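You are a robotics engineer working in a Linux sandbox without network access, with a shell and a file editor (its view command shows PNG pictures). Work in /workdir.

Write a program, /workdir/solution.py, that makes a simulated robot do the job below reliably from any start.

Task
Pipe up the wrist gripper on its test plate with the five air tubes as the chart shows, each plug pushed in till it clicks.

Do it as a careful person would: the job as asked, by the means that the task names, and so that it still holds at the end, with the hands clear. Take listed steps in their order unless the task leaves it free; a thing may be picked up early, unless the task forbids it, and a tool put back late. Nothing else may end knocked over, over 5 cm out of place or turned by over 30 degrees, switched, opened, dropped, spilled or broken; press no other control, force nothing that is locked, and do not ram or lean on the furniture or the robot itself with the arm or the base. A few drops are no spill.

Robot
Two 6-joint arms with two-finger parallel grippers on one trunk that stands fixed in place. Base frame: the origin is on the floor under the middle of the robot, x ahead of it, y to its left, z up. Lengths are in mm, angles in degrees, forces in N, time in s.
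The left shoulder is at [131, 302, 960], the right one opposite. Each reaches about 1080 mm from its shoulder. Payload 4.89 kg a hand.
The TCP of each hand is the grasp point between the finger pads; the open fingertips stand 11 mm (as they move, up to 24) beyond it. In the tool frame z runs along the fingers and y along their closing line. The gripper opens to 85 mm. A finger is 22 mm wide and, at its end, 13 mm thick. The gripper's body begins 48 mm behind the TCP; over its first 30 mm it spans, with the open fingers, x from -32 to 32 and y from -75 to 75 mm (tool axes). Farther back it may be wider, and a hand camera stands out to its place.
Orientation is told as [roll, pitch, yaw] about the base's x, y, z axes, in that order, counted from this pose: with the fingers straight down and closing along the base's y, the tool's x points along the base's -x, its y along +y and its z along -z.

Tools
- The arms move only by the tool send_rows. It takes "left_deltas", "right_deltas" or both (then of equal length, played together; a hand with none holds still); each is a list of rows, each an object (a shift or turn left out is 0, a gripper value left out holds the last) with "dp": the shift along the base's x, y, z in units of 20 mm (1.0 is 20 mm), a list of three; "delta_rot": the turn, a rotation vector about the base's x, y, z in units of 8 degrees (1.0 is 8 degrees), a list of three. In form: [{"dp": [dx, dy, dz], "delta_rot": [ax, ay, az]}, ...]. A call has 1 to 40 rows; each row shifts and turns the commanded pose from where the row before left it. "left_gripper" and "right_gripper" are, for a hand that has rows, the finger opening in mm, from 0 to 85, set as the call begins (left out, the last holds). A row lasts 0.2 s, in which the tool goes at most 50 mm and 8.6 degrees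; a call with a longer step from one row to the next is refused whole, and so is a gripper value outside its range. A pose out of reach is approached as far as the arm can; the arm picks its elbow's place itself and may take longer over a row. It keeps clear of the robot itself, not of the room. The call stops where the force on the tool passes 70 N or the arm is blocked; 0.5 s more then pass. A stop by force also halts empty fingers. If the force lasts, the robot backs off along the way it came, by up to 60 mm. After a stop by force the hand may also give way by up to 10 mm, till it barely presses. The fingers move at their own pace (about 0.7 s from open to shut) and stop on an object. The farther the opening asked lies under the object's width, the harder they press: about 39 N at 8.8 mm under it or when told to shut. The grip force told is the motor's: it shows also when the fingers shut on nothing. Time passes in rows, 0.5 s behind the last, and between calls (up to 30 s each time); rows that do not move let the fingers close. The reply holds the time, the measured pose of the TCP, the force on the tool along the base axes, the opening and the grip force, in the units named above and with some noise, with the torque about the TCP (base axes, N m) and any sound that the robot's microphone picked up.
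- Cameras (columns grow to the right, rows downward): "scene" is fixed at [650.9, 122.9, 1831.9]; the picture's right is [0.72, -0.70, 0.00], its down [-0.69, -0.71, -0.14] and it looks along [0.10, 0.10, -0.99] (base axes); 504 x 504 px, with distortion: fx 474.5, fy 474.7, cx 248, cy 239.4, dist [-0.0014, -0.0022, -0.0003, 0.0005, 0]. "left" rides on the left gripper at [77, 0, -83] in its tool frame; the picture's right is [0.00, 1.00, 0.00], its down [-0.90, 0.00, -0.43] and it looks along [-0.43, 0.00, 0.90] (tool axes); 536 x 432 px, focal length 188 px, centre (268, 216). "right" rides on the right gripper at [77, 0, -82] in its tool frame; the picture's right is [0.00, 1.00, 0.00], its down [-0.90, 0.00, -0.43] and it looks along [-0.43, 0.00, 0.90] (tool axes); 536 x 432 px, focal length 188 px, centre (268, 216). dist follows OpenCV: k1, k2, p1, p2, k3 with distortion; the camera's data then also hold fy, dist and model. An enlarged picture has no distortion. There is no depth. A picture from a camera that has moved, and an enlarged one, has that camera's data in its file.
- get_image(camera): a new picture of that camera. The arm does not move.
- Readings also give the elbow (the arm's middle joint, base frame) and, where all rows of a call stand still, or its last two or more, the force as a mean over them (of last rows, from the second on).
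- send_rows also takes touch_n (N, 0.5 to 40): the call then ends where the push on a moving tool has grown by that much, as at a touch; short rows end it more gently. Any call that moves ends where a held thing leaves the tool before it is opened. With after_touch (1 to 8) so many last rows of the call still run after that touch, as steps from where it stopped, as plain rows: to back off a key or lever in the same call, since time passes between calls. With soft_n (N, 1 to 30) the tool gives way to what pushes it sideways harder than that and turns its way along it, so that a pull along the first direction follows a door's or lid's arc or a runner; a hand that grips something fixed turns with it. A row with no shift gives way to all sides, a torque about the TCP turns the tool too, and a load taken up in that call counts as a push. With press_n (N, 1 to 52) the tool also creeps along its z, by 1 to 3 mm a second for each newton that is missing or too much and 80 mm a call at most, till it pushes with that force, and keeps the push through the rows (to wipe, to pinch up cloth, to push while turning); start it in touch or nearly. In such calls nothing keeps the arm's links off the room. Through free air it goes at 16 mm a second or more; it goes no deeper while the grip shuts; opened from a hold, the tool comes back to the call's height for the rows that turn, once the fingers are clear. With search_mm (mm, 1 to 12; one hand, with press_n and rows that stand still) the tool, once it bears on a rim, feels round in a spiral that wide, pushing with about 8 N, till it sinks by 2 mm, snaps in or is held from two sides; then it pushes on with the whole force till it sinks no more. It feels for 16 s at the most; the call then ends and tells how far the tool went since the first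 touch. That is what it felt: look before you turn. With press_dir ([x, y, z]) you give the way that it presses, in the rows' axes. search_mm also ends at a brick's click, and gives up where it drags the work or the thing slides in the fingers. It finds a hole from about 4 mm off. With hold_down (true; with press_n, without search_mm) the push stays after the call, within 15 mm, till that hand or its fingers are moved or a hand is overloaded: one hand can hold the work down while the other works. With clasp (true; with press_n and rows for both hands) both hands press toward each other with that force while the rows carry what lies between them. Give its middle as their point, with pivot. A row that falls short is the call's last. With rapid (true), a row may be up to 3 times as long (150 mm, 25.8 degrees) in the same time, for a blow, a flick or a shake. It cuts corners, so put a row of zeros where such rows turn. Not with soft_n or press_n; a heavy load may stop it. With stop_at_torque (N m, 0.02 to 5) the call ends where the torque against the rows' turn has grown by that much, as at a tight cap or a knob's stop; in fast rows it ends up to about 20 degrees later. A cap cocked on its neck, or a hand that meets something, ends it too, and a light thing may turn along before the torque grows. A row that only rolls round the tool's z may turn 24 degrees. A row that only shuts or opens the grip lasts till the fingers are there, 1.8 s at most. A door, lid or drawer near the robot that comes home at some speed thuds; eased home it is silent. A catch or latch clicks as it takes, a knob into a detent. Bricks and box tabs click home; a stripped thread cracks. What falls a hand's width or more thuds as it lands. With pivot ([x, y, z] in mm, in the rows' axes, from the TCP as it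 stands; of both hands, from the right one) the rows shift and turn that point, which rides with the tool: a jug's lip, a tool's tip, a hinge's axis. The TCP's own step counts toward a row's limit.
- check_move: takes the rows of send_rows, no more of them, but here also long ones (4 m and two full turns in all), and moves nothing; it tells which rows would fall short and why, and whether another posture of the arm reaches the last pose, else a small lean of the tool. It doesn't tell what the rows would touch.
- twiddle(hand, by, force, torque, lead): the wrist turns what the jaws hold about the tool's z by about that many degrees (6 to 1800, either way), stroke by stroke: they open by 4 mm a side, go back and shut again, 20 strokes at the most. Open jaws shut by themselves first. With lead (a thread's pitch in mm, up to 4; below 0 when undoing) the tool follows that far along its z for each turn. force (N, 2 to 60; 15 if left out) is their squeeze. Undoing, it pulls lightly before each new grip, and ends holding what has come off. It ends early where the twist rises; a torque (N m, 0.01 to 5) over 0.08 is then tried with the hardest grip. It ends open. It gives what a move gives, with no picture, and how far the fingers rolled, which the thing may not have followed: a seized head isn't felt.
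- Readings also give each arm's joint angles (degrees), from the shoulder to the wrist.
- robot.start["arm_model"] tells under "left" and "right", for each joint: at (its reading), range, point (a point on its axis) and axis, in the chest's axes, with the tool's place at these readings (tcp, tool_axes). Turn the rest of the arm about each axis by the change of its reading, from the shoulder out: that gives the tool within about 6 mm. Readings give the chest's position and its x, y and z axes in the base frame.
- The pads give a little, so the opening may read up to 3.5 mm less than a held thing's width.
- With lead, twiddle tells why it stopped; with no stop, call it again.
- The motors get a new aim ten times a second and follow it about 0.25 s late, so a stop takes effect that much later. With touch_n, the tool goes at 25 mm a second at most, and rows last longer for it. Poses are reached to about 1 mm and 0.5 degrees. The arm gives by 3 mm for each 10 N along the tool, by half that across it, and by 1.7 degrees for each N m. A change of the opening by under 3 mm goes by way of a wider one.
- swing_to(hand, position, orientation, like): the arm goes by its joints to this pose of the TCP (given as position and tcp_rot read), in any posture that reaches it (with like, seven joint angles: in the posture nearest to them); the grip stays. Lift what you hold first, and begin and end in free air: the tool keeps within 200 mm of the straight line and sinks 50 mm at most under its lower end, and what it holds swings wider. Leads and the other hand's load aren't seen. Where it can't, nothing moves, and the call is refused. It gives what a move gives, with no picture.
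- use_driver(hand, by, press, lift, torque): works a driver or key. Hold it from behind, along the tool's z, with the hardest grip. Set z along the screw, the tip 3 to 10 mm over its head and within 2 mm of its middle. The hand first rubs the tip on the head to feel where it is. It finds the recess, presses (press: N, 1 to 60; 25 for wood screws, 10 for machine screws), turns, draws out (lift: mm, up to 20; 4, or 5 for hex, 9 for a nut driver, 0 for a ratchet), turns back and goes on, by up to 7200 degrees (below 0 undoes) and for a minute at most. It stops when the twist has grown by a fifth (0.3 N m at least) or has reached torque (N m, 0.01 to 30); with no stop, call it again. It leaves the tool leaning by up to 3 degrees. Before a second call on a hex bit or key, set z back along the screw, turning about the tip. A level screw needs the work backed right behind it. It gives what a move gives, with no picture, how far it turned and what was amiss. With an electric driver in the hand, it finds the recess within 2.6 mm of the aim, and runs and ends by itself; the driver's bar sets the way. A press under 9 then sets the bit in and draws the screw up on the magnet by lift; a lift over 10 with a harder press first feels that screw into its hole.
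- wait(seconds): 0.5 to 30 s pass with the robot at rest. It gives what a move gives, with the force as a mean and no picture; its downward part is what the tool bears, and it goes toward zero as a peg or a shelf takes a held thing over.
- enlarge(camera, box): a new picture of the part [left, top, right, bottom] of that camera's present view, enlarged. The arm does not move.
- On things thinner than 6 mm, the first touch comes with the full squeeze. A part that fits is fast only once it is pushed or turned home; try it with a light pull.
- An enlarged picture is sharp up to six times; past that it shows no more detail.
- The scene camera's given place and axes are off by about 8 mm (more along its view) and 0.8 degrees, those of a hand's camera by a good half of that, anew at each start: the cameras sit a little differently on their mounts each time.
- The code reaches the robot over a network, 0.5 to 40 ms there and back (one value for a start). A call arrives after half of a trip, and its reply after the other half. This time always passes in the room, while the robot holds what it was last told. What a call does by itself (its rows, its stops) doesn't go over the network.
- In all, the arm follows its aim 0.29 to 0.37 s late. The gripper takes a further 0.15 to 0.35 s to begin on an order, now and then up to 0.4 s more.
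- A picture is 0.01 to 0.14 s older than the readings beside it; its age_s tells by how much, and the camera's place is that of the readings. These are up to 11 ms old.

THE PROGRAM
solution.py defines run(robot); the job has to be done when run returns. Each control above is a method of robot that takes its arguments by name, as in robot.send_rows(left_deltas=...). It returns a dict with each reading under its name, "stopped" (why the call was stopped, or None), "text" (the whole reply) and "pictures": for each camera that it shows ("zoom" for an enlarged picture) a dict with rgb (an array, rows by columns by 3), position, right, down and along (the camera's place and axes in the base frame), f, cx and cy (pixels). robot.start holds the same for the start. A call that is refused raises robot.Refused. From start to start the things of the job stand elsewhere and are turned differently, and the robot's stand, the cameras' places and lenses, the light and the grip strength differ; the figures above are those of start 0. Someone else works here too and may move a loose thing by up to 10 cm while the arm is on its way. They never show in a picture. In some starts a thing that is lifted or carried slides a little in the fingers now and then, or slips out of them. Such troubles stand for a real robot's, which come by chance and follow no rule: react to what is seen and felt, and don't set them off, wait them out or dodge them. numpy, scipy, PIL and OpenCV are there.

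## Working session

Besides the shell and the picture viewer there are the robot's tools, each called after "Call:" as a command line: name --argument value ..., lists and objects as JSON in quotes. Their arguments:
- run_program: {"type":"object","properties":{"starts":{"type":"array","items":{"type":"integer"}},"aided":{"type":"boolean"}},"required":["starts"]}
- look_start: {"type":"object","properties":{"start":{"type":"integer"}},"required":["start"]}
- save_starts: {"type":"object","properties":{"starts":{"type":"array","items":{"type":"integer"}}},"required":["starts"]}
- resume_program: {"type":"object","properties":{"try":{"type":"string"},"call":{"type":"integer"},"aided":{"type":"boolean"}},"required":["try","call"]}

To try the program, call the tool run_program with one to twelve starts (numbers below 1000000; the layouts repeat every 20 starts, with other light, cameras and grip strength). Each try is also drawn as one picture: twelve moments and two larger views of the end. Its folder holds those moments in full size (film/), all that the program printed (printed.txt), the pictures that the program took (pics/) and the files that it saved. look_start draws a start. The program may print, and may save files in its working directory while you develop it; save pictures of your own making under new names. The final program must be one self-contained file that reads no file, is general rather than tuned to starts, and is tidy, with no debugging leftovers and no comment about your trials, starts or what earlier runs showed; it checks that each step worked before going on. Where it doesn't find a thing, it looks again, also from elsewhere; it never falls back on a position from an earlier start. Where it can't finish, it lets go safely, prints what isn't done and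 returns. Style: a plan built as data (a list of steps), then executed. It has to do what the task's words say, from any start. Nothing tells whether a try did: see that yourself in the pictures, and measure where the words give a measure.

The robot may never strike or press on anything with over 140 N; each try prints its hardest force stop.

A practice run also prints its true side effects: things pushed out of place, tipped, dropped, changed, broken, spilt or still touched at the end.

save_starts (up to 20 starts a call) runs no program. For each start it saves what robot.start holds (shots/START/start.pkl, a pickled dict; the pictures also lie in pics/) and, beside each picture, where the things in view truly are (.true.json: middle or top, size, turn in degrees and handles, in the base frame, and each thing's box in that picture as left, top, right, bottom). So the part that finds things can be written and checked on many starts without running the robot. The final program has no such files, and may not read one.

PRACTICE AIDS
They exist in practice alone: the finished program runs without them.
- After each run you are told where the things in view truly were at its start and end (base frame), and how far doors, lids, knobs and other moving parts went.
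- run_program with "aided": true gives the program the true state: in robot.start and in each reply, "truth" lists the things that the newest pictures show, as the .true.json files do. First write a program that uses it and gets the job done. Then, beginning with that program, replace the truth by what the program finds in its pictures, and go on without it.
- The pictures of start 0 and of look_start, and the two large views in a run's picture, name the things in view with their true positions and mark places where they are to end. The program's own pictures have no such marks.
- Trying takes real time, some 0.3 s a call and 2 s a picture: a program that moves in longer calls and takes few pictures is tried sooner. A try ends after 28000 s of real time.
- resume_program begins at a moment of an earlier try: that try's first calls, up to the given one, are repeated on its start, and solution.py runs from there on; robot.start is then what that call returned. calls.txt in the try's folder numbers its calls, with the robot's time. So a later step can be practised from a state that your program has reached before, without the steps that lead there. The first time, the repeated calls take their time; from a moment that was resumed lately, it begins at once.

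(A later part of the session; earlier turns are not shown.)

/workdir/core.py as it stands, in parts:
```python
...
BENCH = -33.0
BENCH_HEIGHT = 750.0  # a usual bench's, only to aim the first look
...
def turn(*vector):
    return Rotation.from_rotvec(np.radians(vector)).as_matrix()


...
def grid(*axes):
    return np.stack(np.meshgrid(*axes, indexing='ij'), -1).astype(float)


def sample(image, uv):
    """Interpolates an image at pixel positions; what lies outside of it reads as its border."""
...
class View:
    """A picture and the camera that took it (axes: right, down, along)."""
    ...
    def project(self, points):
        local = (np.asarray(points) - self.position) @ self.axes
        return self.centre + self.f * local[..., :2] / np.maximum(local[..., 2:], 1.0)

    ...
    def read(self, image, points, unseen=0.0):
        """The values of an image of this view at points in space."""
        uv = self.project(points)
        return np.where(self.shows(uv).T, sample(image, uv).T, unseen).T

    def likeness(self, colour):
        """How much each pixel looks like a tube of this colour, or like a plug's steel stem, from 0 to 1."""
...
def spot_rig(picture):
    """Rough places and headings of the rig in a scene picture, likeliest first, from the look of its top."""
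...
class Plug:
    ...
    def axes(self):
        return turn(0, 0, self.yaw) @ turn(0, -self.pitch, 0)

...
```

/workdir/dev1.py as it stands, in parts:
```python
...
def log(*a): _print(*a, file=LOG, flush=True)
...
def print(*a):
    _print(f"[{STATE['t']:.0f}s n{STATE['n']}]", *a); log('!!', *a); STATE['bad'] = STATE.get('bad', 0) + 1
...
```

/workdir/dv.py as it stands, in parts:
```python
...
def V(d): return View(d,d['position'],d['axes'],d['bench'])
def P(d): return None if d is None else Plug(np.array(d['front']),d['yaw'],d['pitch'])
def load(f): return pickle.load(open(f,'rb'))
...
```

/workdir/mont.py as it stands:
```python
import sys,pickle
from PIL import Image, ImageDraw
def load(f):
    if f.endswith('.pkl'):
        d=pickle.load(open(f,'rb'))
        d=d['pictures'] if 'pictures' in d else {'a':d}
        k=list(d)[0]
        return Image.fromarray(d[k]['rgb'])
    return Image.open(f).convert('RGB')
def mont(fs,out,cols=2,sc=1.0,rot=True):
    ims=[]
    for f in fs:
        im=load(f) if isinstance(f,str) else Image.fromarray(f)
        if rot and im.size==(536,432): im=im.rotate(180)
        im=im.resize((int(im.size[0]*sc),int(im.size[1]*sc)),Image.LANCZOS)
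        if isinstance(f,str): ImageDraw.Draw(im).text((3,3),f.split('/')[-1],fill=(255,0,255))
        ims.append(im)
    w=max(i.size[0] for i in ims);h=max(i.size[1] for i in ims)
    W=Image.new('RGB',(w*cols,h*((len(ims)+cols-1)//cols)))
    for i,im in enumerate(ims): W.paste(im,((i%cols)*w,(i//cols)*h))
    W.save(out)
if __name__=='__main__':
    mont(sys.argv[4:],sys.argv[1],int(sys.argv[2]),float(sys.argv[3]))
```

View /workdir/v/a.png

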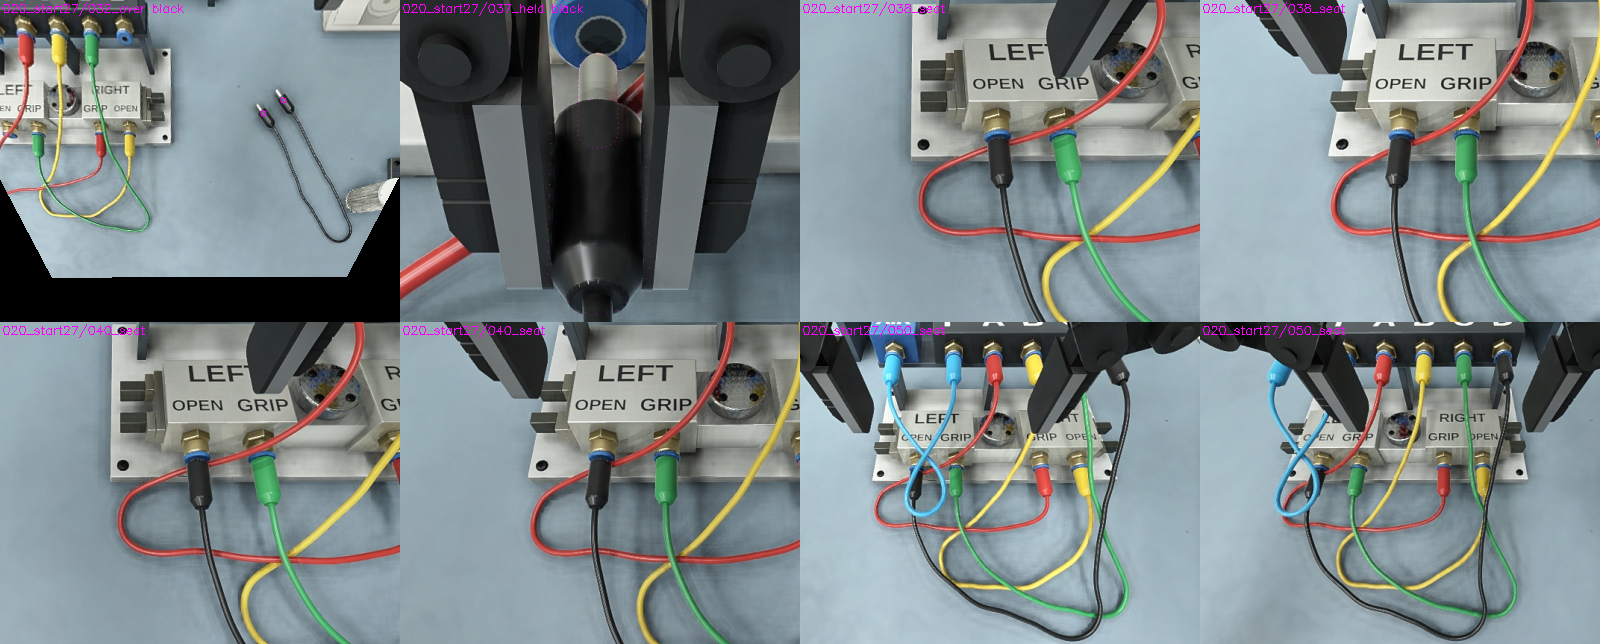

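```bash
cd /workdir && cat > tr.py <<'EOF'
from dv import *
rows=[]
for f in sorted(glob.glob('runs/01[89]_*/*_held.pkl')+glob.glob('runs/0[2-9]*/*_held.pkl')):
    d=load(f);v=V(d['view']);h=P(d['est']);colour=d['colour']
    pts=h.front+grid(np.arange(1,17,0.5),np.arange(-9,9.1,0.5),[-5]).reshape(-1,3)@h.axes.T
    s={c:v.read(v.likeness(c),pts).mean() for c in ('red','yellow','green') if c!=colour};c=max(s,key=s.get)
    rows.append((s[c],c,f,v,pts))
rows.sort(key=lambda r:-r[0]);print(len(rows),[(round(float(r[0]),3),r[1]) for r in rows[:30]])
ims=[]
for s,c,f,v,pts in rows[:12]:
    im=v.rgb.astype(np.uint8).copy();cv2.polylines(im,[cv2.convexHull(np.int32(v.project(pts)))],True,(255,0,255));im=cv2.resize(im[::-1,::-1],(268,216),interpolation=cv2.INTER_AREA);cv2.putText(im,f[5:-9]+' %.3f'%s,(2,210),0,0.4,(255,0,255));ims.append(im)
mont(ims,'v/a.png',6,1,rot=False)
EOF
python3 tr.py; grep -h "push by" runs/019*/log.txt runs/020*/log.txt | awk '{print $3}' | awk 'NR>0{a[int($1*2)/2]++} END{for(k in a) print k,a[k]}' | sort -n | tr '\n' ';'
```

```text
175 [(0.06, 'red'), (0.02, 'yellow'), (0.011, 'yellow'), (0.011, 'yellow'), (0.011, 'yellow'), (0.011, 'yellow'), (0.009, 'yellow'), (0.009, 'yellow'), (0.009, 'yellow'), (0.008, 'yellow'), (0.007, 'yellow'), (0.007, 'yellow'), (0.007, 'yellow'), (0.007, 'yellow'), (0.007, 'yellow'), (0.007, 'yellow'), (0.007, 'yellow'), (0.006, 'yellow'), (0.006, 'yellow'), (0.006, 'yellow'), (0.006, 'yellow'), (0.006, 'yellow'), (0.005, 'yellow'), (0.005, 'yellow'), (0.005, 'yellow'), (0.005, 'yellow'), (0.005, 'yellow'), (0.005, 'yellow'), (0.004, 'yellow'), (0.004, 'yellow')]
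5 1;5.5 1;6 6;6.5 25;7 55;7.5 43;8 17;8.5 5;9.5 2;10 3;10.5 24;11 38;11.5 37;12 16;12.5 11;13 6;13.5 7;14 4;14.5 1;
```

View /workdir/v/a.png

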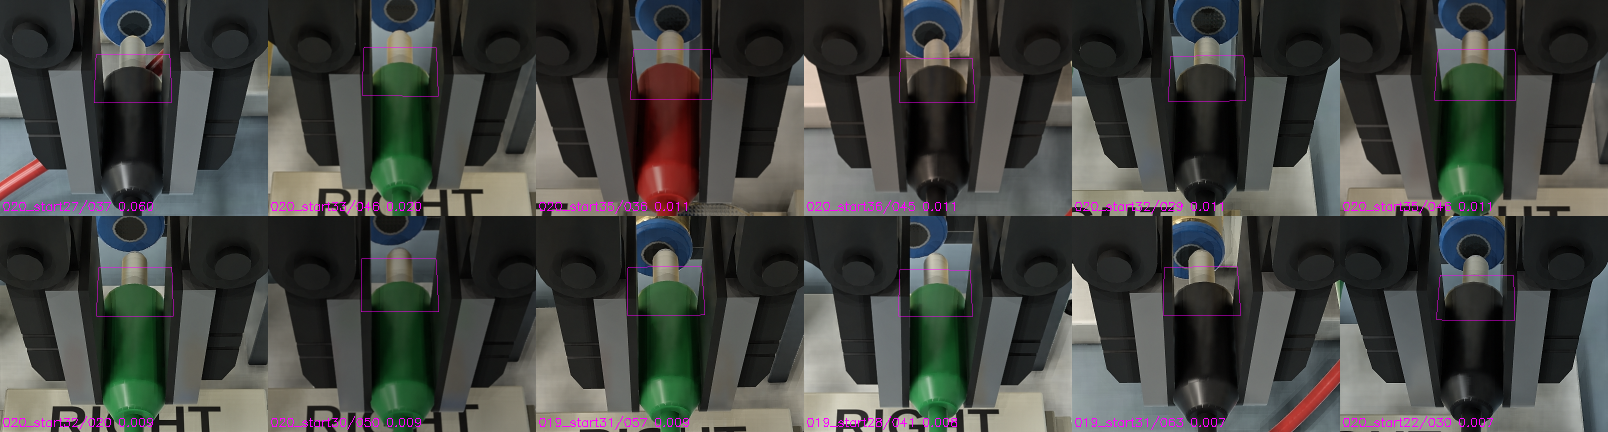

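```bash
cd /workdir && cat src/c_rig.py; cat devp.py | head -30; ls runs/020_start37/pics | head -20; python3 - <<'EOF'
import cv2,glob,numpy as np
from mont import mont
fs=sorted(glob.glob('runs/020_start37/pics/*.png'))[:10]
mont([cv2.resize(cv2.imread(f)[...,::-1],(320,280)) for f in fs],'v/a.png',5,1,rot=False)
EOF
```

```text
def spot_rig(picture):
    """Rough places and headings of the rig in a scene picture, likeliest first, from the look of its top."""
    view = View(picture, picture['position'], np.array([picture[key] for key in ('right', 'down', 'along')]).T)
    tones = cv2.GaussianBlur(np.log(view.rgb + 8), (0, 0), 0.8)
    tones = np.dstack([tones[..., 1], 3 * (tones[..., 2] - tones[..., 0])])  # brightness and blueness
    parts = [((-15, -130), (88, 130), (0.15, -0.4)), ((88, -123), (143, 80), (-0.6, -0.35)),
             ((92, 85), (143, 127), (-0.4, 1.3)), ((143, -23), (165, 7), (-0.9, -0.4)),
             ((143, -98), (165, -68), (-0.9, -0.4))]
    pitch, middle = 5.0, np.array([90.0, 0, RIG['manifold'][1][2]])
    plane = grid(np.arange(350, 1400, pitch), np.arange(-800, 800, pitch), [BENCH_HEIGHT - BENCH + middle[2]])[:, :, 0]
    overhead = cv2.GaussianBlur(sample(tones, view.project(plane)), (0, 0), 1)
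    cells = grid(*[np.arange(-175, 176, pitch)] * 2, [0])[:, :, 0]
    found = []
    for yaw in range(-39, 40, 3):
        local = (cells @ turn(0, 0, yaw) + middle)[..., :2]
        template = np.zeros(local.shape, np.float32)
        for low, high, tone in parts:
            template[((local > low) & (local < high)).all(-1)] = tone
        inside = np.float32((np.abs(local - middle[:2]) < (80, 150)).all(-1))
        score = cv2.matchTemplate(overhead, cv2.GaussianBlur(template, (0, 0), 1), cv2.TM_CCOEFF_NORMED, mask=inside)
        score[~(score < 1)] = 0
        i, j = np.unravel_index(score.argmax(), score.shape)
        found.append((score[i, j], plane[i + len(cells) // 2, j + len(cells) // 2] - turn(0, 0, yaw) @ middle, yaw))
    places = []
    for _, origin, yaw in sorted(found, key=lambda item: -item[0]):
        if all(np.linalg.norm(origin - other[0]) > 100 for other in places):
            places.append((origin, yaw))
    return places


def ring_scores(view, centre, reach, pitch):
    """How much each point near centre, in the plane of the ports' mouths, looks like a bore in a blue ring."""
    offsets = np.arange(-7, 7.01, pitch)
    radius = np.hypot(offsets[None], offsets[:, None])
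    template = cv2.GaussianBlur((radius > 4.2).astype(np.float32), (0, 0), 0.5 / pitch)
    plane = centre + grid([0], *[np.arange(-half - 7, half + 7.01, pitch) for half in reach])[0]
    blueness = view.read(view.rgb[..., 2] - view.rgb[..., 0], plane)
    disc = np.float32(radius < 6.8)
    template = (template - template[disc > 0].mean()) * disc
    mean, square = (cv2.matchTemplate(image, disc, cv2.TM_CCORR) / disc.sum() for image in (blueness, blueness ** 2))
    spread = np.sqrt((np.maximum(square - mean ** 2, 0) + 4) * disc.sum())
    edge = len(offsets) // 2
    scores = cv2.matchTemplate(blueness, template, cv2.TM_CCORR) / spread / np.linalg.norm(template)
    return np.float32(scores), plane[edge:-edge, edge:-edge]


def find_ring(view, port, reach):
    """The pixel of a port's mouth, or None if it doesn't show."""
    scores, plane = ring_scores(view, port, (reach, reach), 0.25)
    if scores.max() < 0.8:
        return None
    weights = np.maximum(scores - scores.max() + 0.04, 0)
    return view.project(np.tensordot(weights, plane, 2) / weights.sum())


def match_ports(view):
    """The shift and turn of the rig's frame that best lays all ports on rings in a view."""
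    ports = np.array(list(PORTS.values()))
    marks = np.ones(view.rgb.shape[:2], np.uint8)
    for depth in (-30, 10, 60, 110):
        scores, plane = ring_scores(view, np.array([depth, 0, 0.8 * depth]), (220, 110), 0.5)
        for u, v in view.project(plane[(scores > 0.82) & (scores == cv2.dilate(scores, np.ones((15, 15))))]):
            cv2.circle(marks, (round(u), round(v)), 0, 0)
    nearness = np.exp(-(cv2.distanceTransform(marks, cv2.DIST_L2, 5) / 7) ** 2)
    shifts = grid(*[np.arange(-half, half + 1, 4) for half in (56, 100, 56)]).reshape(-1, 1, 3)
    best = (0,)
    for yaw in np.arange(-8, 8.1, 2):
        count = view.read(nearness, shifts + ports @ turn(0, 0, yaw).T).sum(1)
        if count.max() > best[0]:
            best = count.max(), shifts[count.argmax(), 0], yaw
    if best[0] < 5.5:
        raise Trouble('the ports are not in sight')
    return best[1:]


def adjust(arm, sightings, rig_too):
    """Fits the camera's mount, and with rig_too the rig's frame, to the rings that were sighted."""
    def errors(x):
        shift, axes = x[6:9] * rig_too, turn(0, 0, x[9] * rig_too)
        misses = [x[:3] / 20, x[3:6] / 2, x[6:] / 100]
        for view, ports, pixels in sightings:
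            view.position, view.axes = arm.camera(*arm.frame.from_base(*view.hand), x[:6])
            misses.append((view.project(ports @ axes.T + shift) - pixels).ravel())
        return np.concatenate(misses)

    fit = least_squares(errors, np.r_[arm.mount, np.zeros(4)], loss='soft_l1', f_scale=0.3)
    arm.mount = fit.x[:6]
    arm.frame.shift(fit.x[6:9] * rig_too, fit.x[9] * rig_too)
    return np.median(np.abs(fit.fun[10:]))


def survey(arm, poses, rig_too):
    """Looks at the ports from several sides to calibrate a hand's camera, and with rig_too to locate the rig."""
    ports, sightings = np.array(list(PORTS.values())), []
    for yaw, tilt, spin, distance in poses:
        axes = attitude(yaw, tilt)
        sight = axes @ turn(0, -15, 0) @ Z
        axes = turn(*sight * spin) @ axes
        target = ports[ports[:, 2] == 0].mean(0) if distance < 200 else ports.mean(0)
        position = target - distance * sight - axes @ arm.CAMERA_PLACE
        if not arm.reaches(position, axes):
            continue
        arm.move(position, axes, rest=2, grip=85)
        view = arm.look(target, 2)
        if rig_too and not sightings:
            arm.frame.shift(*match_ports(view))
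            view.position, view.axes = arm.camera(*arm.pose)
        rings = [(port, find_ring(view, port, 16 if len(sightings) < 3 else 6)) for port in ports]
        rings = [ring for ring in rings if ring[1] is not None]
        if len(rings) >= 2:
            sightings.append((view, *map(np.array, zip(*rings))))
            error = adjust(arm, sightings, rig_too)
    if len(sightings) < 3 or error > 0.5:
        raise Trouble(f'the {arm.name} camera did not get the ports into sight')
    bench = grid(np.arange(-120, -10, 3), np.arange(-250, 250, 3), [BENCH]).reshape(-1, 3)
    pixels = [(view.rgb, view.project(bench), view) for view, _, _ in sightings]
    arm.bench_colour = np.median(np.concatenate([sample(rgb, uv)[view.shows(uv)] for rgb, uv, view in pixels]), 0)


def run(robot):
    np.set_printoptions(precision=1,suppress=True)
    fr=Frame();fr.origin=np.array([816,180,773.]);a=Arm(robot,'left',fr);r=Arm(robot,'right',fr);r.park()
    def go(p,ax,step):
        goal=fr.to_base(np.array(p,float),ax);a.move(p,ax,step=step);a.commanded=goal
        out=[]
        for i in range(4):
            out.append(f"{a.pose[0]-p} {np.linalg.norm(turn_vector(a.pose[1]@ax.T)):.1f}")
            a.reply=robot.send_rows(left_deltas=[{}])
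        print(step,p,' | '.join(out))
    for step in (45,25):
        for p,ax in (((-47,260,249),attitude(tilt=8)),((-47,-190,249),attitude(tilt=8)),((139,209,135),attitude(40)),((-100,100,135),attitude(-60))): go(p,ax,step)
    print(a.reply['text']);print(list(a.reply))
    a.move((500,100,300),DOWN);print(a.reply['text'][:400],a.pose[0])
    a.reply=robot.send_rows(left_deltas=[{'dp':[-1,0,0]}]*3);print(a.reply['text'][:200],a.pose[0])
000_left.json
000_left.png
000_right.json
000_right.png
000_scene.json
000_scene.png
004_zoom.json
004_zoom.png
007_scene.json
007_scene.png
011_zoom.json
011_zoom.png
013_scene.json
013_scene.png
016_zoom.json
016_zoom.png
019_scene.json
019_scene.png
022_zoom.json
022_zoom.png
```

View /workdir/v/a.png

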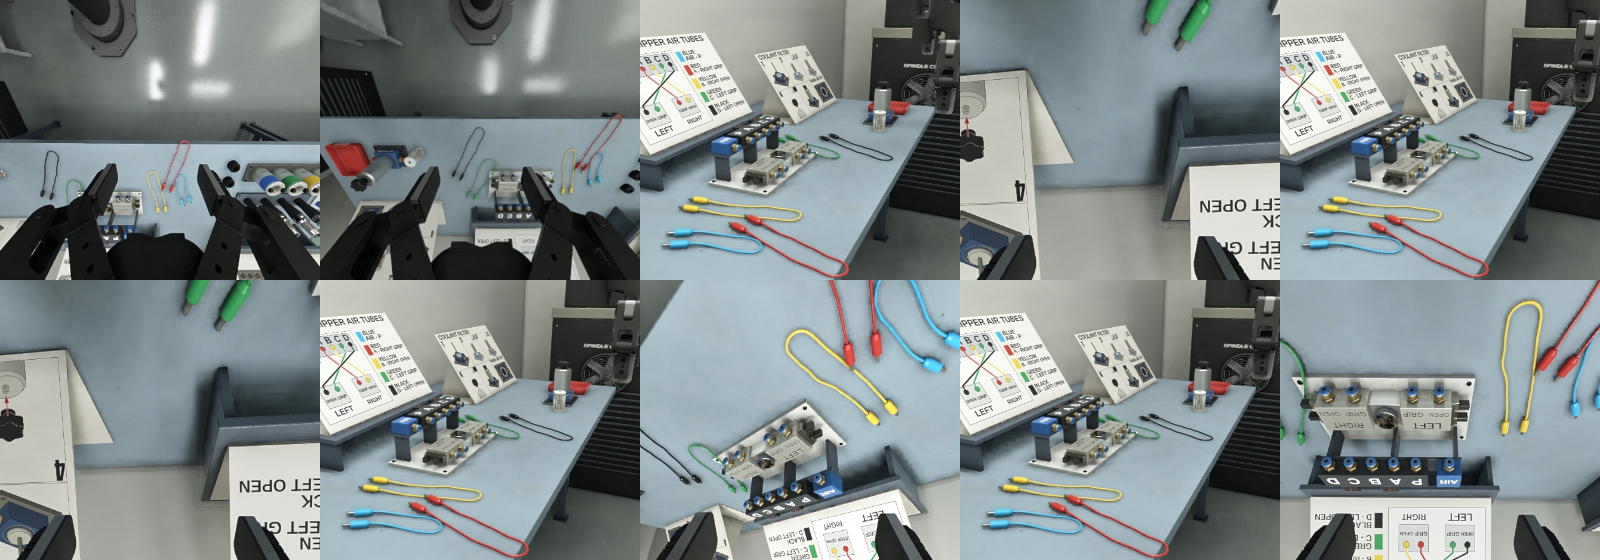

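```bash
cd /workdir && python3 - <<'EOF'
import json,glob,numpy as np,cv2
from mont import mont
ims=[]
for d in sorted(glob.glob('runs/019*')+glob.glob('runs/020*')):
    j=json.load(open(d+'/pics/000_scene.json'));print(d[5:],np.round(j['position']),np.round(j['along'],2),round(j['f']),end=' | ');
    j=json.load(open(d+'/pics/000_left.json'));print(np.round(j['position']),j['f'],j['cx'],j['cy'], open(d+'/log.txt').readline()[:40].strip())
EOF
```

```text
019_start26 [ 531. -298. 1594.] [ 0.38  0.53 -0.76] 668 | [ 500.  451. 1214.] 187.6 268.0 216.0 rig [815.8 229.4 773. ] [0.  0.  0.2] mo
019_start28 [ 525.  -27. 1755.] [ 0.24  0.25 -0.94] 475 | [ 523.  425. 1200.] 187.6 268.0 216.0 rig [815.9 179.7 772.8] [ 0.   0.  -0.1]
019_start31 [ 615.  463. 1775.] [ 0.16 -0.27 -0.95] 530 | [ 478.  538. 1145.] 187.6 268.0 216.0 rig [815.6 180.2 773.2] [ 0.   0.  -0.1]
019_start41 [ 620.  256. 1776.] [ 0.2  -0.03 -0.98] 529 | [ 393.  373. 1220.] 187.6 268.0 216.0 rig [815.9 179.5 772.9] [0.  0.  0.2] mo
020_start22 [ 634.  300. 1760.] [ 0.13 -0.12 -0.98] 462 | [ 551.  497. 1116.] 187.6 268.0 216.0 rig [816.  179.5 772.8] [0. 0. 0.] mount
020_start24 [ 538.  153. 1817.] [ 0.22  0.11 -0.97] 533 | [ 366.  412. 1164.] 187.6 268.0 216.0 rig [815.7 179.7 773.1] [ 0.   0.  -0.1]
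020_start25 [ 670.  164. 1825.] [ 0.12  0.04 -0.99] 531 | [ 446.  460. 1118.] 187.6 268.0 216.0 rig [816.1 179.8 772.8] [ 0.  0. -0.] mo
020_start27 [ 545.  249. 1787.] [ 0.28 -0.03 -0.96] 535 | [ 429.  478. 1139.] 187.6 268.0 216.0 rig [815.7 179.9 773.2] [ 0.   0.  -0.1]
020_start29 [ 673.  -17. 1771.] [ 0.13  0.27 -0.95] 504 | [ 497.  450. 1193.] 187.6 268.0 216.0 rig [816.  179.6 773.1] [ 0.  0. -0.] mo
020_start30 [ 435.  240. 1745.] [ 0.4  -0.   -0.91] 580 | [ 413.  411. 1203.] 187.6 268.0 216.0 rig [815.6 179.5 773.1] [0. 0. 0.] mount
020_start32 [ 626.  211. 1791.] [ 0.17  0.04 -0.98] 535 | [ 492.  472. 1195.] 187.6 268.0 216.0 rig [815.9 179.6 772.8] [0.  0.  0.2] mo
020_start33 [ 566.  115. 1761.] [ 0.32  0.14 -0.94] 604 | [ 497.  402. 1134.] 187.6 268.0 216.0 rig [816.  179.8 772.8] [ 0.   0.  -0.1]
020_start34 [ 615.   91. 1776.] [ 0.15  0.15 -0.98] 444 | [ 394.  410. 1216.] 187.6 268.0 216.0 rig [816.  179.6 772.9] [ 0.   0.  -0.1]
020_start35 [ 650.  142. 1808.] [ 0.12  0.09 -0.99] 499 | [ 493.  423. 1178.] 187.6 268.0 216.0 rig [815.9 179.7 772.9] [ 0.  0. -0.] mo
020_start36 [ 675.  250. 1806.] [ 0.12 -0.03 -0.99] 537 | [ 490.  563. 1126.] 187.6 268.0 216.0 rig [815.8 179.5 772.9] [0.  0.  0.1] mo
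020_start37 [ 447.  980. 1167.] [ 0.41 -0.85 -0.33] 633 | [ 404.  404. 1116.] 187.6 268.0 216.0 !! Looking for the rig again: the ports
```

Call:
save_starts --starts '[37,57,77,97,100,101,102,103,104,105,106,107,108,109,110,111,112,113,114,115]'

```text
shots/37: start.pkl, pics/000_scene.true.json, pics/000_right.true.json, pics/000_left.true.json
shots/57: start.pkl, pics/000_scene.true.json, pics/000_right.true.json, pics/000_left.true.json
shots/77: start.pkl, pics/000_scene.true.json, pics/000_right.true.json, pics/000_left.true.json
shots/97: start.pkl, pics/000_scene.true.json, pics/000_right.true.json, pics/000_left.true.json
shots/100: start.pkl, pics/000_scene.true.json, pics/000_right.true.json, pics/000_left.true.json
shots/101: start.pkl, pics/000_scene.true.json, pics/000_right.true.json, pics/000_left.true.json
shots/102: start.pkl, pics/000_scene.true.json, pics/000_right.true.json, pics/000_left.true.json
shots/103: start.pkl, pics/000_scene.true.json, pics/000_right.true.json, pics/000_left.true.json
shots/104: start.pkl, pics/000_scene.true.json, pics/000_right.true.json, pics/000_left.true.json
shots/105: start.pkl, pics/000_scene.true.json, pics/000_right.true.json, pics/000_left.true.json
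shots/106: start.pkl, pics/000_scene.true.json, pics/000_right.true.json, pics/000_left.true.json
shots/107: start.pkl, pics/000_scene.true.json, pics/000_right.true.json, pics/000_left.true.json
shots/108: start.pkl, pics/000_scene.true.json, pics/000_right.true.json, pics/000_left.true.json
shots/109: start.pkl, pics/000_scene.true.json, pics/000_right.true.json, pics/000_left.true.json
shots/110: start.pkl, pics/000_scene.true.json, pics/000_right.true.json, pics/000_left.true.json
shots/111: start.pkl, pics/000_scene.true.json, pics/000_right.true.json, pics/000_left.true.json
shots/112: start.pkl, pics/000_scene.true.json, pics/000_right.true.json, pics/000_left.true.json
shots/113: start.pkl, pics/000_scene.true.json, pics/000_right.true.json, pics/000_left.true.json
shots/114: start.pkl, pics/000_scene.true.json, pics/000_right.true.json, pics/000_left.true.json
shots/115: start.pkl, pics/000_scene.true.json, pics/000_right.true.json, pics/000_left.true.json
```

```bash
cd /workdir && cat > sr.py <<'EOF'
from dv import *
import os
ims=[]
for s in sorted(map(int,os.listdir('shots'))):
    if s<20: continue
    st=load(f'shots/{s}/start.pkl');p=st['pictures']['scene'];pl=spot_rig(p)
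    print(s,np.round(p['position']),np.round(p['along'],2),[(np.round(o[:2]).tolist(),y) for o,y in pl[:2]],'L',st['left_position'],st['left_tcp_rot'],st['chest position'])
EOF
python3 sr.py
```

```text
37 [ 447.  980. 1167.] [ 0.4 -0.8 -0.3] [([978.0, -127.0], 24), ([740.0, 372.0], -39)] L [481.0, 403.4, 1032.9] [0.0, 0.0, 0.0] [0.0, -0.1, 960.0]
57 [ 670.  282. 1793.] [ 0.1 -0.1 -1. ] [([815.0, 205.0], -3), ([1032.0, -263.0], 36)] L [529.7, 438.1, 1042.0] [0.0, 0.0, 0.0] [-0.2, 0.1, 960.1]
77 [ 528.  509. 2092.] [ 0.2 -0.2 -1. ] [([815.0, 215.0], -3), ([1017.0, -250.0], 30)] L [492.2, 421.9, 1111.1] [0.0, 0.0, 0.0] [-0.1, -0.1, 960.1]
97 [ 506.  150. 1766.] [ 0.3  0.1 -0.9] [([815.0, 175.0], -3), ([470.0, 443.0], 39)] L [600.7, 423.4, 1080.9] [0.0, 0.0, 0.0] [0.0, -0.1, 960.0]
100 [ 609.  369. 1790.] [ 0.1 -0.2 -1. ] [([815.0, 190.0], -3), ([1145.0, -394.0], 33)] L [516.3, 463.2, 1041.7] [0.0, 0.0, 0.0] [0.0, 0.2, 960.0]
101 [ 656.  356. 1772.] [ 0.1 -0.2 -1. ] [([820.0, 185.0], -3), ([1025.0, -281.0], 27)] L [531.4, 467.4, 1108.2] [0.0, 0.0, 0.0] [0.1, -0.0, 959.9]
102 [ 531.   71. 2108.] [ 0.2  0.1 -1. ] [([810.0, 180.0], -3), ([467.0, 408.0], -36)] L [470.3, 378.1, 1107.1] [0.0, 0.0, 0.0] [0.1, -0.1, 959.9]
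103 [ 577.  -69. 1758.] [ 0.2  0.3 -0.9] [([805.0, 185.0], -3), ([455.0, 242.0], -39)] L [546.3, 418.6, 1113.6] [0.0, 0.0, 0.0] [-0.0, -0.0, 960.2]
104 [ 677.  177. 1816.] [ 0.1  0.1 -1. ] [([815.0, 190.0], -3), ([1085.0, -291.0], 27)] L [543.8, 470.9, 1029.2] [0.0, 0.0, 0.0] [0.1, -0.0, 960.0]
105 [ 532.  282. 1793.] [ 0.3 -0.1 -1. ] [([800.0, 180.0], -3), ([1080.0, -472.0], 39)] L [532.3, 481.3, 1100.1] [0.0, 0.0, 0.0] [-0.2, 0.0, 960.1]
106 [ 654.  420. 1820.] [ 0.1 -0.1 -1. ] [([815.0, 250.0], -3), ([712.0, -475.0], 30)] L [463.0, 407.4, 1032.8] [0.0, 0.0, 0.0] [-0.0, -0.1, 959.8]
107 [ 639.  172. 1816.] [ 0.1  0.  -1. ] [([805.0, 170.0], 0), ([1025.0, -294.0], 33)] L [566.7, 407.7, 1130.5] [0.0, 0.0, 0.0] [0.0, 0.1, 960.0]
108 [ 518.   63. 2150.] [ 0.3  0.1 -0.9] [([790.0, 170.0], -3), ([1073.0, -332.0], 24)] L [514.2, 431.8, 1136.7] [0.0, 0.0, 0.0] [-0.0, 0.0, 959.9]
109 [ 553.   78. 1785.] [ 0.2  0.2 -1. ] [([805.0, 180.0], -3), ([1020.0, -307.0], 39)] L [611.1, 484.0, 1082.4] [0.0, 0.0, 0.0] [0.0, 0.1, 959.9]
110 [ 489. -329. 1553.] [ 0.4  0.6 -0.7] [([810.0, 169.0], -6), ([618.0, 572.0], 15)] L [613.8, 484.6, 1082.0] [0.0, 0.0, 0.0] [0.1, -0.0, 960.0]
111 [ 531.  111. 2128.] [ 0.2  0.1 -1. ] [([830.0, 180.0], 0), ([1036.0, -317.0], 21)] L [538.8, 406.0, 1060.6] [0.0, 0.0, 0.0] [-0.1, 0.0, 960.2]
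112 [ 657.   97. 1800.] [ 0.1  0.1 -1. ] [([820.0, 190.0], -3), ([475.0, 422.0], -39)] L [512.5, 455.8, 1064.2] [0.0, 0.0, 0.0] [0.1, 0.1, 960.1]
113 [ 513.  -57. 1983.] [ 0.2  0.2 -0.9] [([825.0, 170.0], -3), ([455.0, -11.0], -33)] L [541.0, 462.7, 1105.1] [0.0, 0.0, 0.0] [0.0, -0.0, 960.1]
114 [ 559.  -66. 1745.] [ 0.2  0.3 -0.9] [([820.0, 190.0], -3), ([455.0, -143.0], -39)] L [480.6, 387.2, 1127.0] [0.0, 0.0, 0.0] [-0.0, 0.1, 959.8]
115 [ 650.   92. 1803.] [ 0.1  0.1 -1. ] [([805.0, 180.0], -3), ([1090.0, -317.0], 39)] L [582.2, 485.1, 1134.2] [0.0, 0.0, 0.0] [-0.0, 0.0, 960.1]
```

```bash
cd /workdir && cat > sr2.py <<'EOF'
from dv import *
import os,time
LOOKS = [((-15, -130), (88, 130), 10, (0.15, -0.4)), ((100, -123), (143, 80), 83, (-0.6, -0.35)),
         ((100, 85), (143, 127), 83, (-0.4, 1.3)), ((143, -23), (165, 7), 83, (-0.9, -0.4)),
         ((143, -98), (165, -68), 83, (-0.9, -0.4))]
def spot2(picture):
    view = View(picture, picture['position'], np.array([picture[key] for key in ('right', 'down', 'along')]).T)
    tones = cv2.GaussianBlur(np.log(view.rgb + 8), (0, 0), 0.8)
    tones = np.dstack([tones[..., 1], 3 * (tones[..., 2] - tones[..., 0])])
    pitch = 6.0
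    plane = grid(np.arange(400, 1300, pitch), np.arange(-700, 700, pitch), [0])[:, :, 0]
    spots = []
    def add(xs, ys, z, tone):
        for p in grid(xs, ys, [z]).reshape(-1, 3): spots.append((p, tone))
    add(np.linspace(24,62,4), np.r_[np.linspace(-105,-28,6),np.linspace(28,105,6)], 17, (0.3,-0.4))
    add([4,40,75], [-138,138], -25, (0.3,-0.4))
    add([108,122,137], np.linspace(-115,75,12), 83, (-0.6,-0.35))
    add([108,116,130,137], np.linspace(90,122,5), 83, (-0.4,1.3))
    add([150,160], [-90,-76,-15,0], 80, (-0.9,-0.4))
    add([-45,-25], np.linspace(-130,130,12), -33, (0,0))
    points=np.array([s[0] for s in spots]);want=np.array([s[1] for s in spots]);want=want-want.mean(0);want/=np.linalg.norm(want)
    layers={z:cv2.GaussianBlur(sample(tones, view.project(plane+(0,0,BENCH_HEIGHT-BENCH+z))), (0, 0), 1) for z in set(points[:,2])}
    found=[]
    for yaw in range(-39,40,3):
        offs=np.round((points@turn(0,0,yaw).T)[:,:2]/pitch).astype(int)
        vals=np.array([np.roll(layers[z],-o,(0,1)) for z,o in zip(points[:,2],offs)])
        vals-=vals.mean(0)
        score=np.einsum('nijc,nc->ij',vals,np.float32(want))/np.sqrt(np.einsum('nijc,nijc->ij',vals,vals)+0.02*len(points))
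        i,j=np.unravel_index(score.argmax(),score.shape);found.append((score[i,j],plane[i,j]+(0,0,BENCH_HEIGHT-BENCH),yaw))
    places=[]
    for s,origin,yaw in sorted(found,key=lambda item:-item[0]):
        if all(np.linalg.norm(origin-other[1])>100 for other in places): places.append((s,origin,yaw))
    return places
if __name__=='__main__':
  for s in sorted(map(int,os.listdir('shots'))):
    if s<20 and s not in (6,8,10): continue
    st=load(f'shots/{s}/start.pkl');t=time.time();out=[]
    for cam in ('scene','right','left'):
        pl=spot2(st['pictures'][cam]);out.append(' '.join('%.2f(%d,%d,%d)'%(sc,o[0],o[1],y) for sc,o,y in pl[:2]))
    print(s,' | '.join(out),'%.1f'%(time.time()-t))
EOF
python3 sr2.py
```

```text
6 0.92(802,242,0) 0.78(1276,680,-24) | 0.80(724,254,-27) 0.71(814,140,24) | 0.71(790,260,0) 0.65(658,536,-30) 10.6
8 0.91(802,194,0) 0.71(1198,-82,24) | 0.67(832,-46,39) 0.66(862,590,-24) | 0.79(724,242,-21) 0.60(760,92,18) 10.6
10 0.92(820,182,0) 0.72(412,398,24) | 0.69(844,416,-6) 0.68(868,518,-27) | 0.83(712,290,-39) 0.77(742,188,-3) 10.1
37 0.86(814,212,0) 0.76(730,380,-39) | 0.67(874,470,6) 0.65(868,584,-24) | 0.67(724,212,-12) 0.61(724,110,0) 10.5
57 0.92(814,194,0) 0.72(1198,-28,21) | 0.66(646,218,9) 0.65(862,404,-6) | 0.81(754,200,-3) 0.74(724,296,-39) 11.0
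77 0.92(814,206,0) 0.76(1186,236,15) | 0.69(640,218,6) 0.65(856,536,21) | 0.81(736,224,-12) 0.64(610,566,39) 11.5
97 0.92(820,170,0) 0.75(466,434,39) | 0.65(622,272,3) 0.62(1012,-322,-39) | 0.85(784,170,9) 0.82(730,266,-30) 11.6
100 0.91(820,182,0) 0.75(1192,206,18) | 0.65(814,380,0) 0.65(1150,-430,-33) | 0.81(718,248,-21) 0.70(778,164,15) 10.3
101 0.93(820,176,0) 0.67(784,272,-39) | 0.79(706,260,-30) 0.73(802,140,27) | 0.81(766,194,0) 0.80(730,296,-39) 11.1
102 0.93(808,176,0) 0.71(1180,242,21) | 0.72(904,-190,39) 0.63(892,428,-9) | 0.75(712,290,-39) 0.72(748,194,-3) 12.2
103 0.92(808,188,0) 0.75(1270,620,30) | 0.76(676,200,-6) 0.63(778,134,39) | 0.80(766,188,3) 0.79(724,296,-39) 13.1
104 0.93(814,182,0) 0.75(1210,-502,18) | 0.74(706,224,-12) 0.62(892,500,30) | 0.80(736,218,0) 0.72(718,326,-39) 11.0
105 0.92(802,170,0) 0.73(1270,506,30) | 0.74(712,218,-33) 0.68(634,296,-12) | 0.81(1024,-694,-36) 0.80(1060,614,0) 11.5
106 0.92(814,242,0) 0.67(1204,2,21) | 0.77(688,290,-6) 0.69(772,224,33) | 0.70(826,194,39) 0.66(682,194,-27) 12.1
107 0.93(802,176,0) 0.71(1204,-34,24) | 0.75(610,272,9) 0.65(832,-76,39) | 0.84(766,194,0) 0.80(724,290,-39) 13.9
108 0.93(790,164,0) 0.65(754,260,-39) | 0.61(1000,-364,-21) 0.59(862,560,6) | 0.83(754,206,-12) 0.66(826,128,24) 14.5
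109 0.92(808,176,0) 0.67(1210,254,24) | 0.74(670,290,-12) 0.64(754,218,27) | 0.80(796,188,12) 0.72(736,302,-33) 15.4
110 0.89(826,164,0) 0.69(784,260,-39) | 0.67(580,242,18) 0.63(1000,-310,-39) | 0.76(826,194,9) 0.67(772,302,-33) 16.0
111 0.93(826,182,0) 0.72(1198,-610,21) | 0.70(670,278,-15) 0.64(814,434,6) | 0.82(742,224,-12) 0.77(1132,-664,39) 13.0
112 0.93(820,182,0) 0.72(574,-346,-27) | 0.77(718,230,-15) 0.65(838,404,6) | 0.80(748,218,-12) 0.60(976,500,39) 13.0
113 0.90(826,170,0) 0.76(400,638,39) | 0.72(682,44,-30) 0.64(736,140,24) | 0.80(796,164,12) 0.79(1108,572,27) 14.1
114 0.91(820,188,0) 0.59(916,122,39) | 0.69(916,-178,39) 0.68(844,590,-24) | 0.83(736,284,-39) 0.76(628,566,39) 11.8
115 0.93(802,176,0) 0.69(1210,-10,24) | 0.72(676,206,6) 0.61(634,302,-33) | 0.77(1096,566,39) 0.76(802,182,18) 12.4
```

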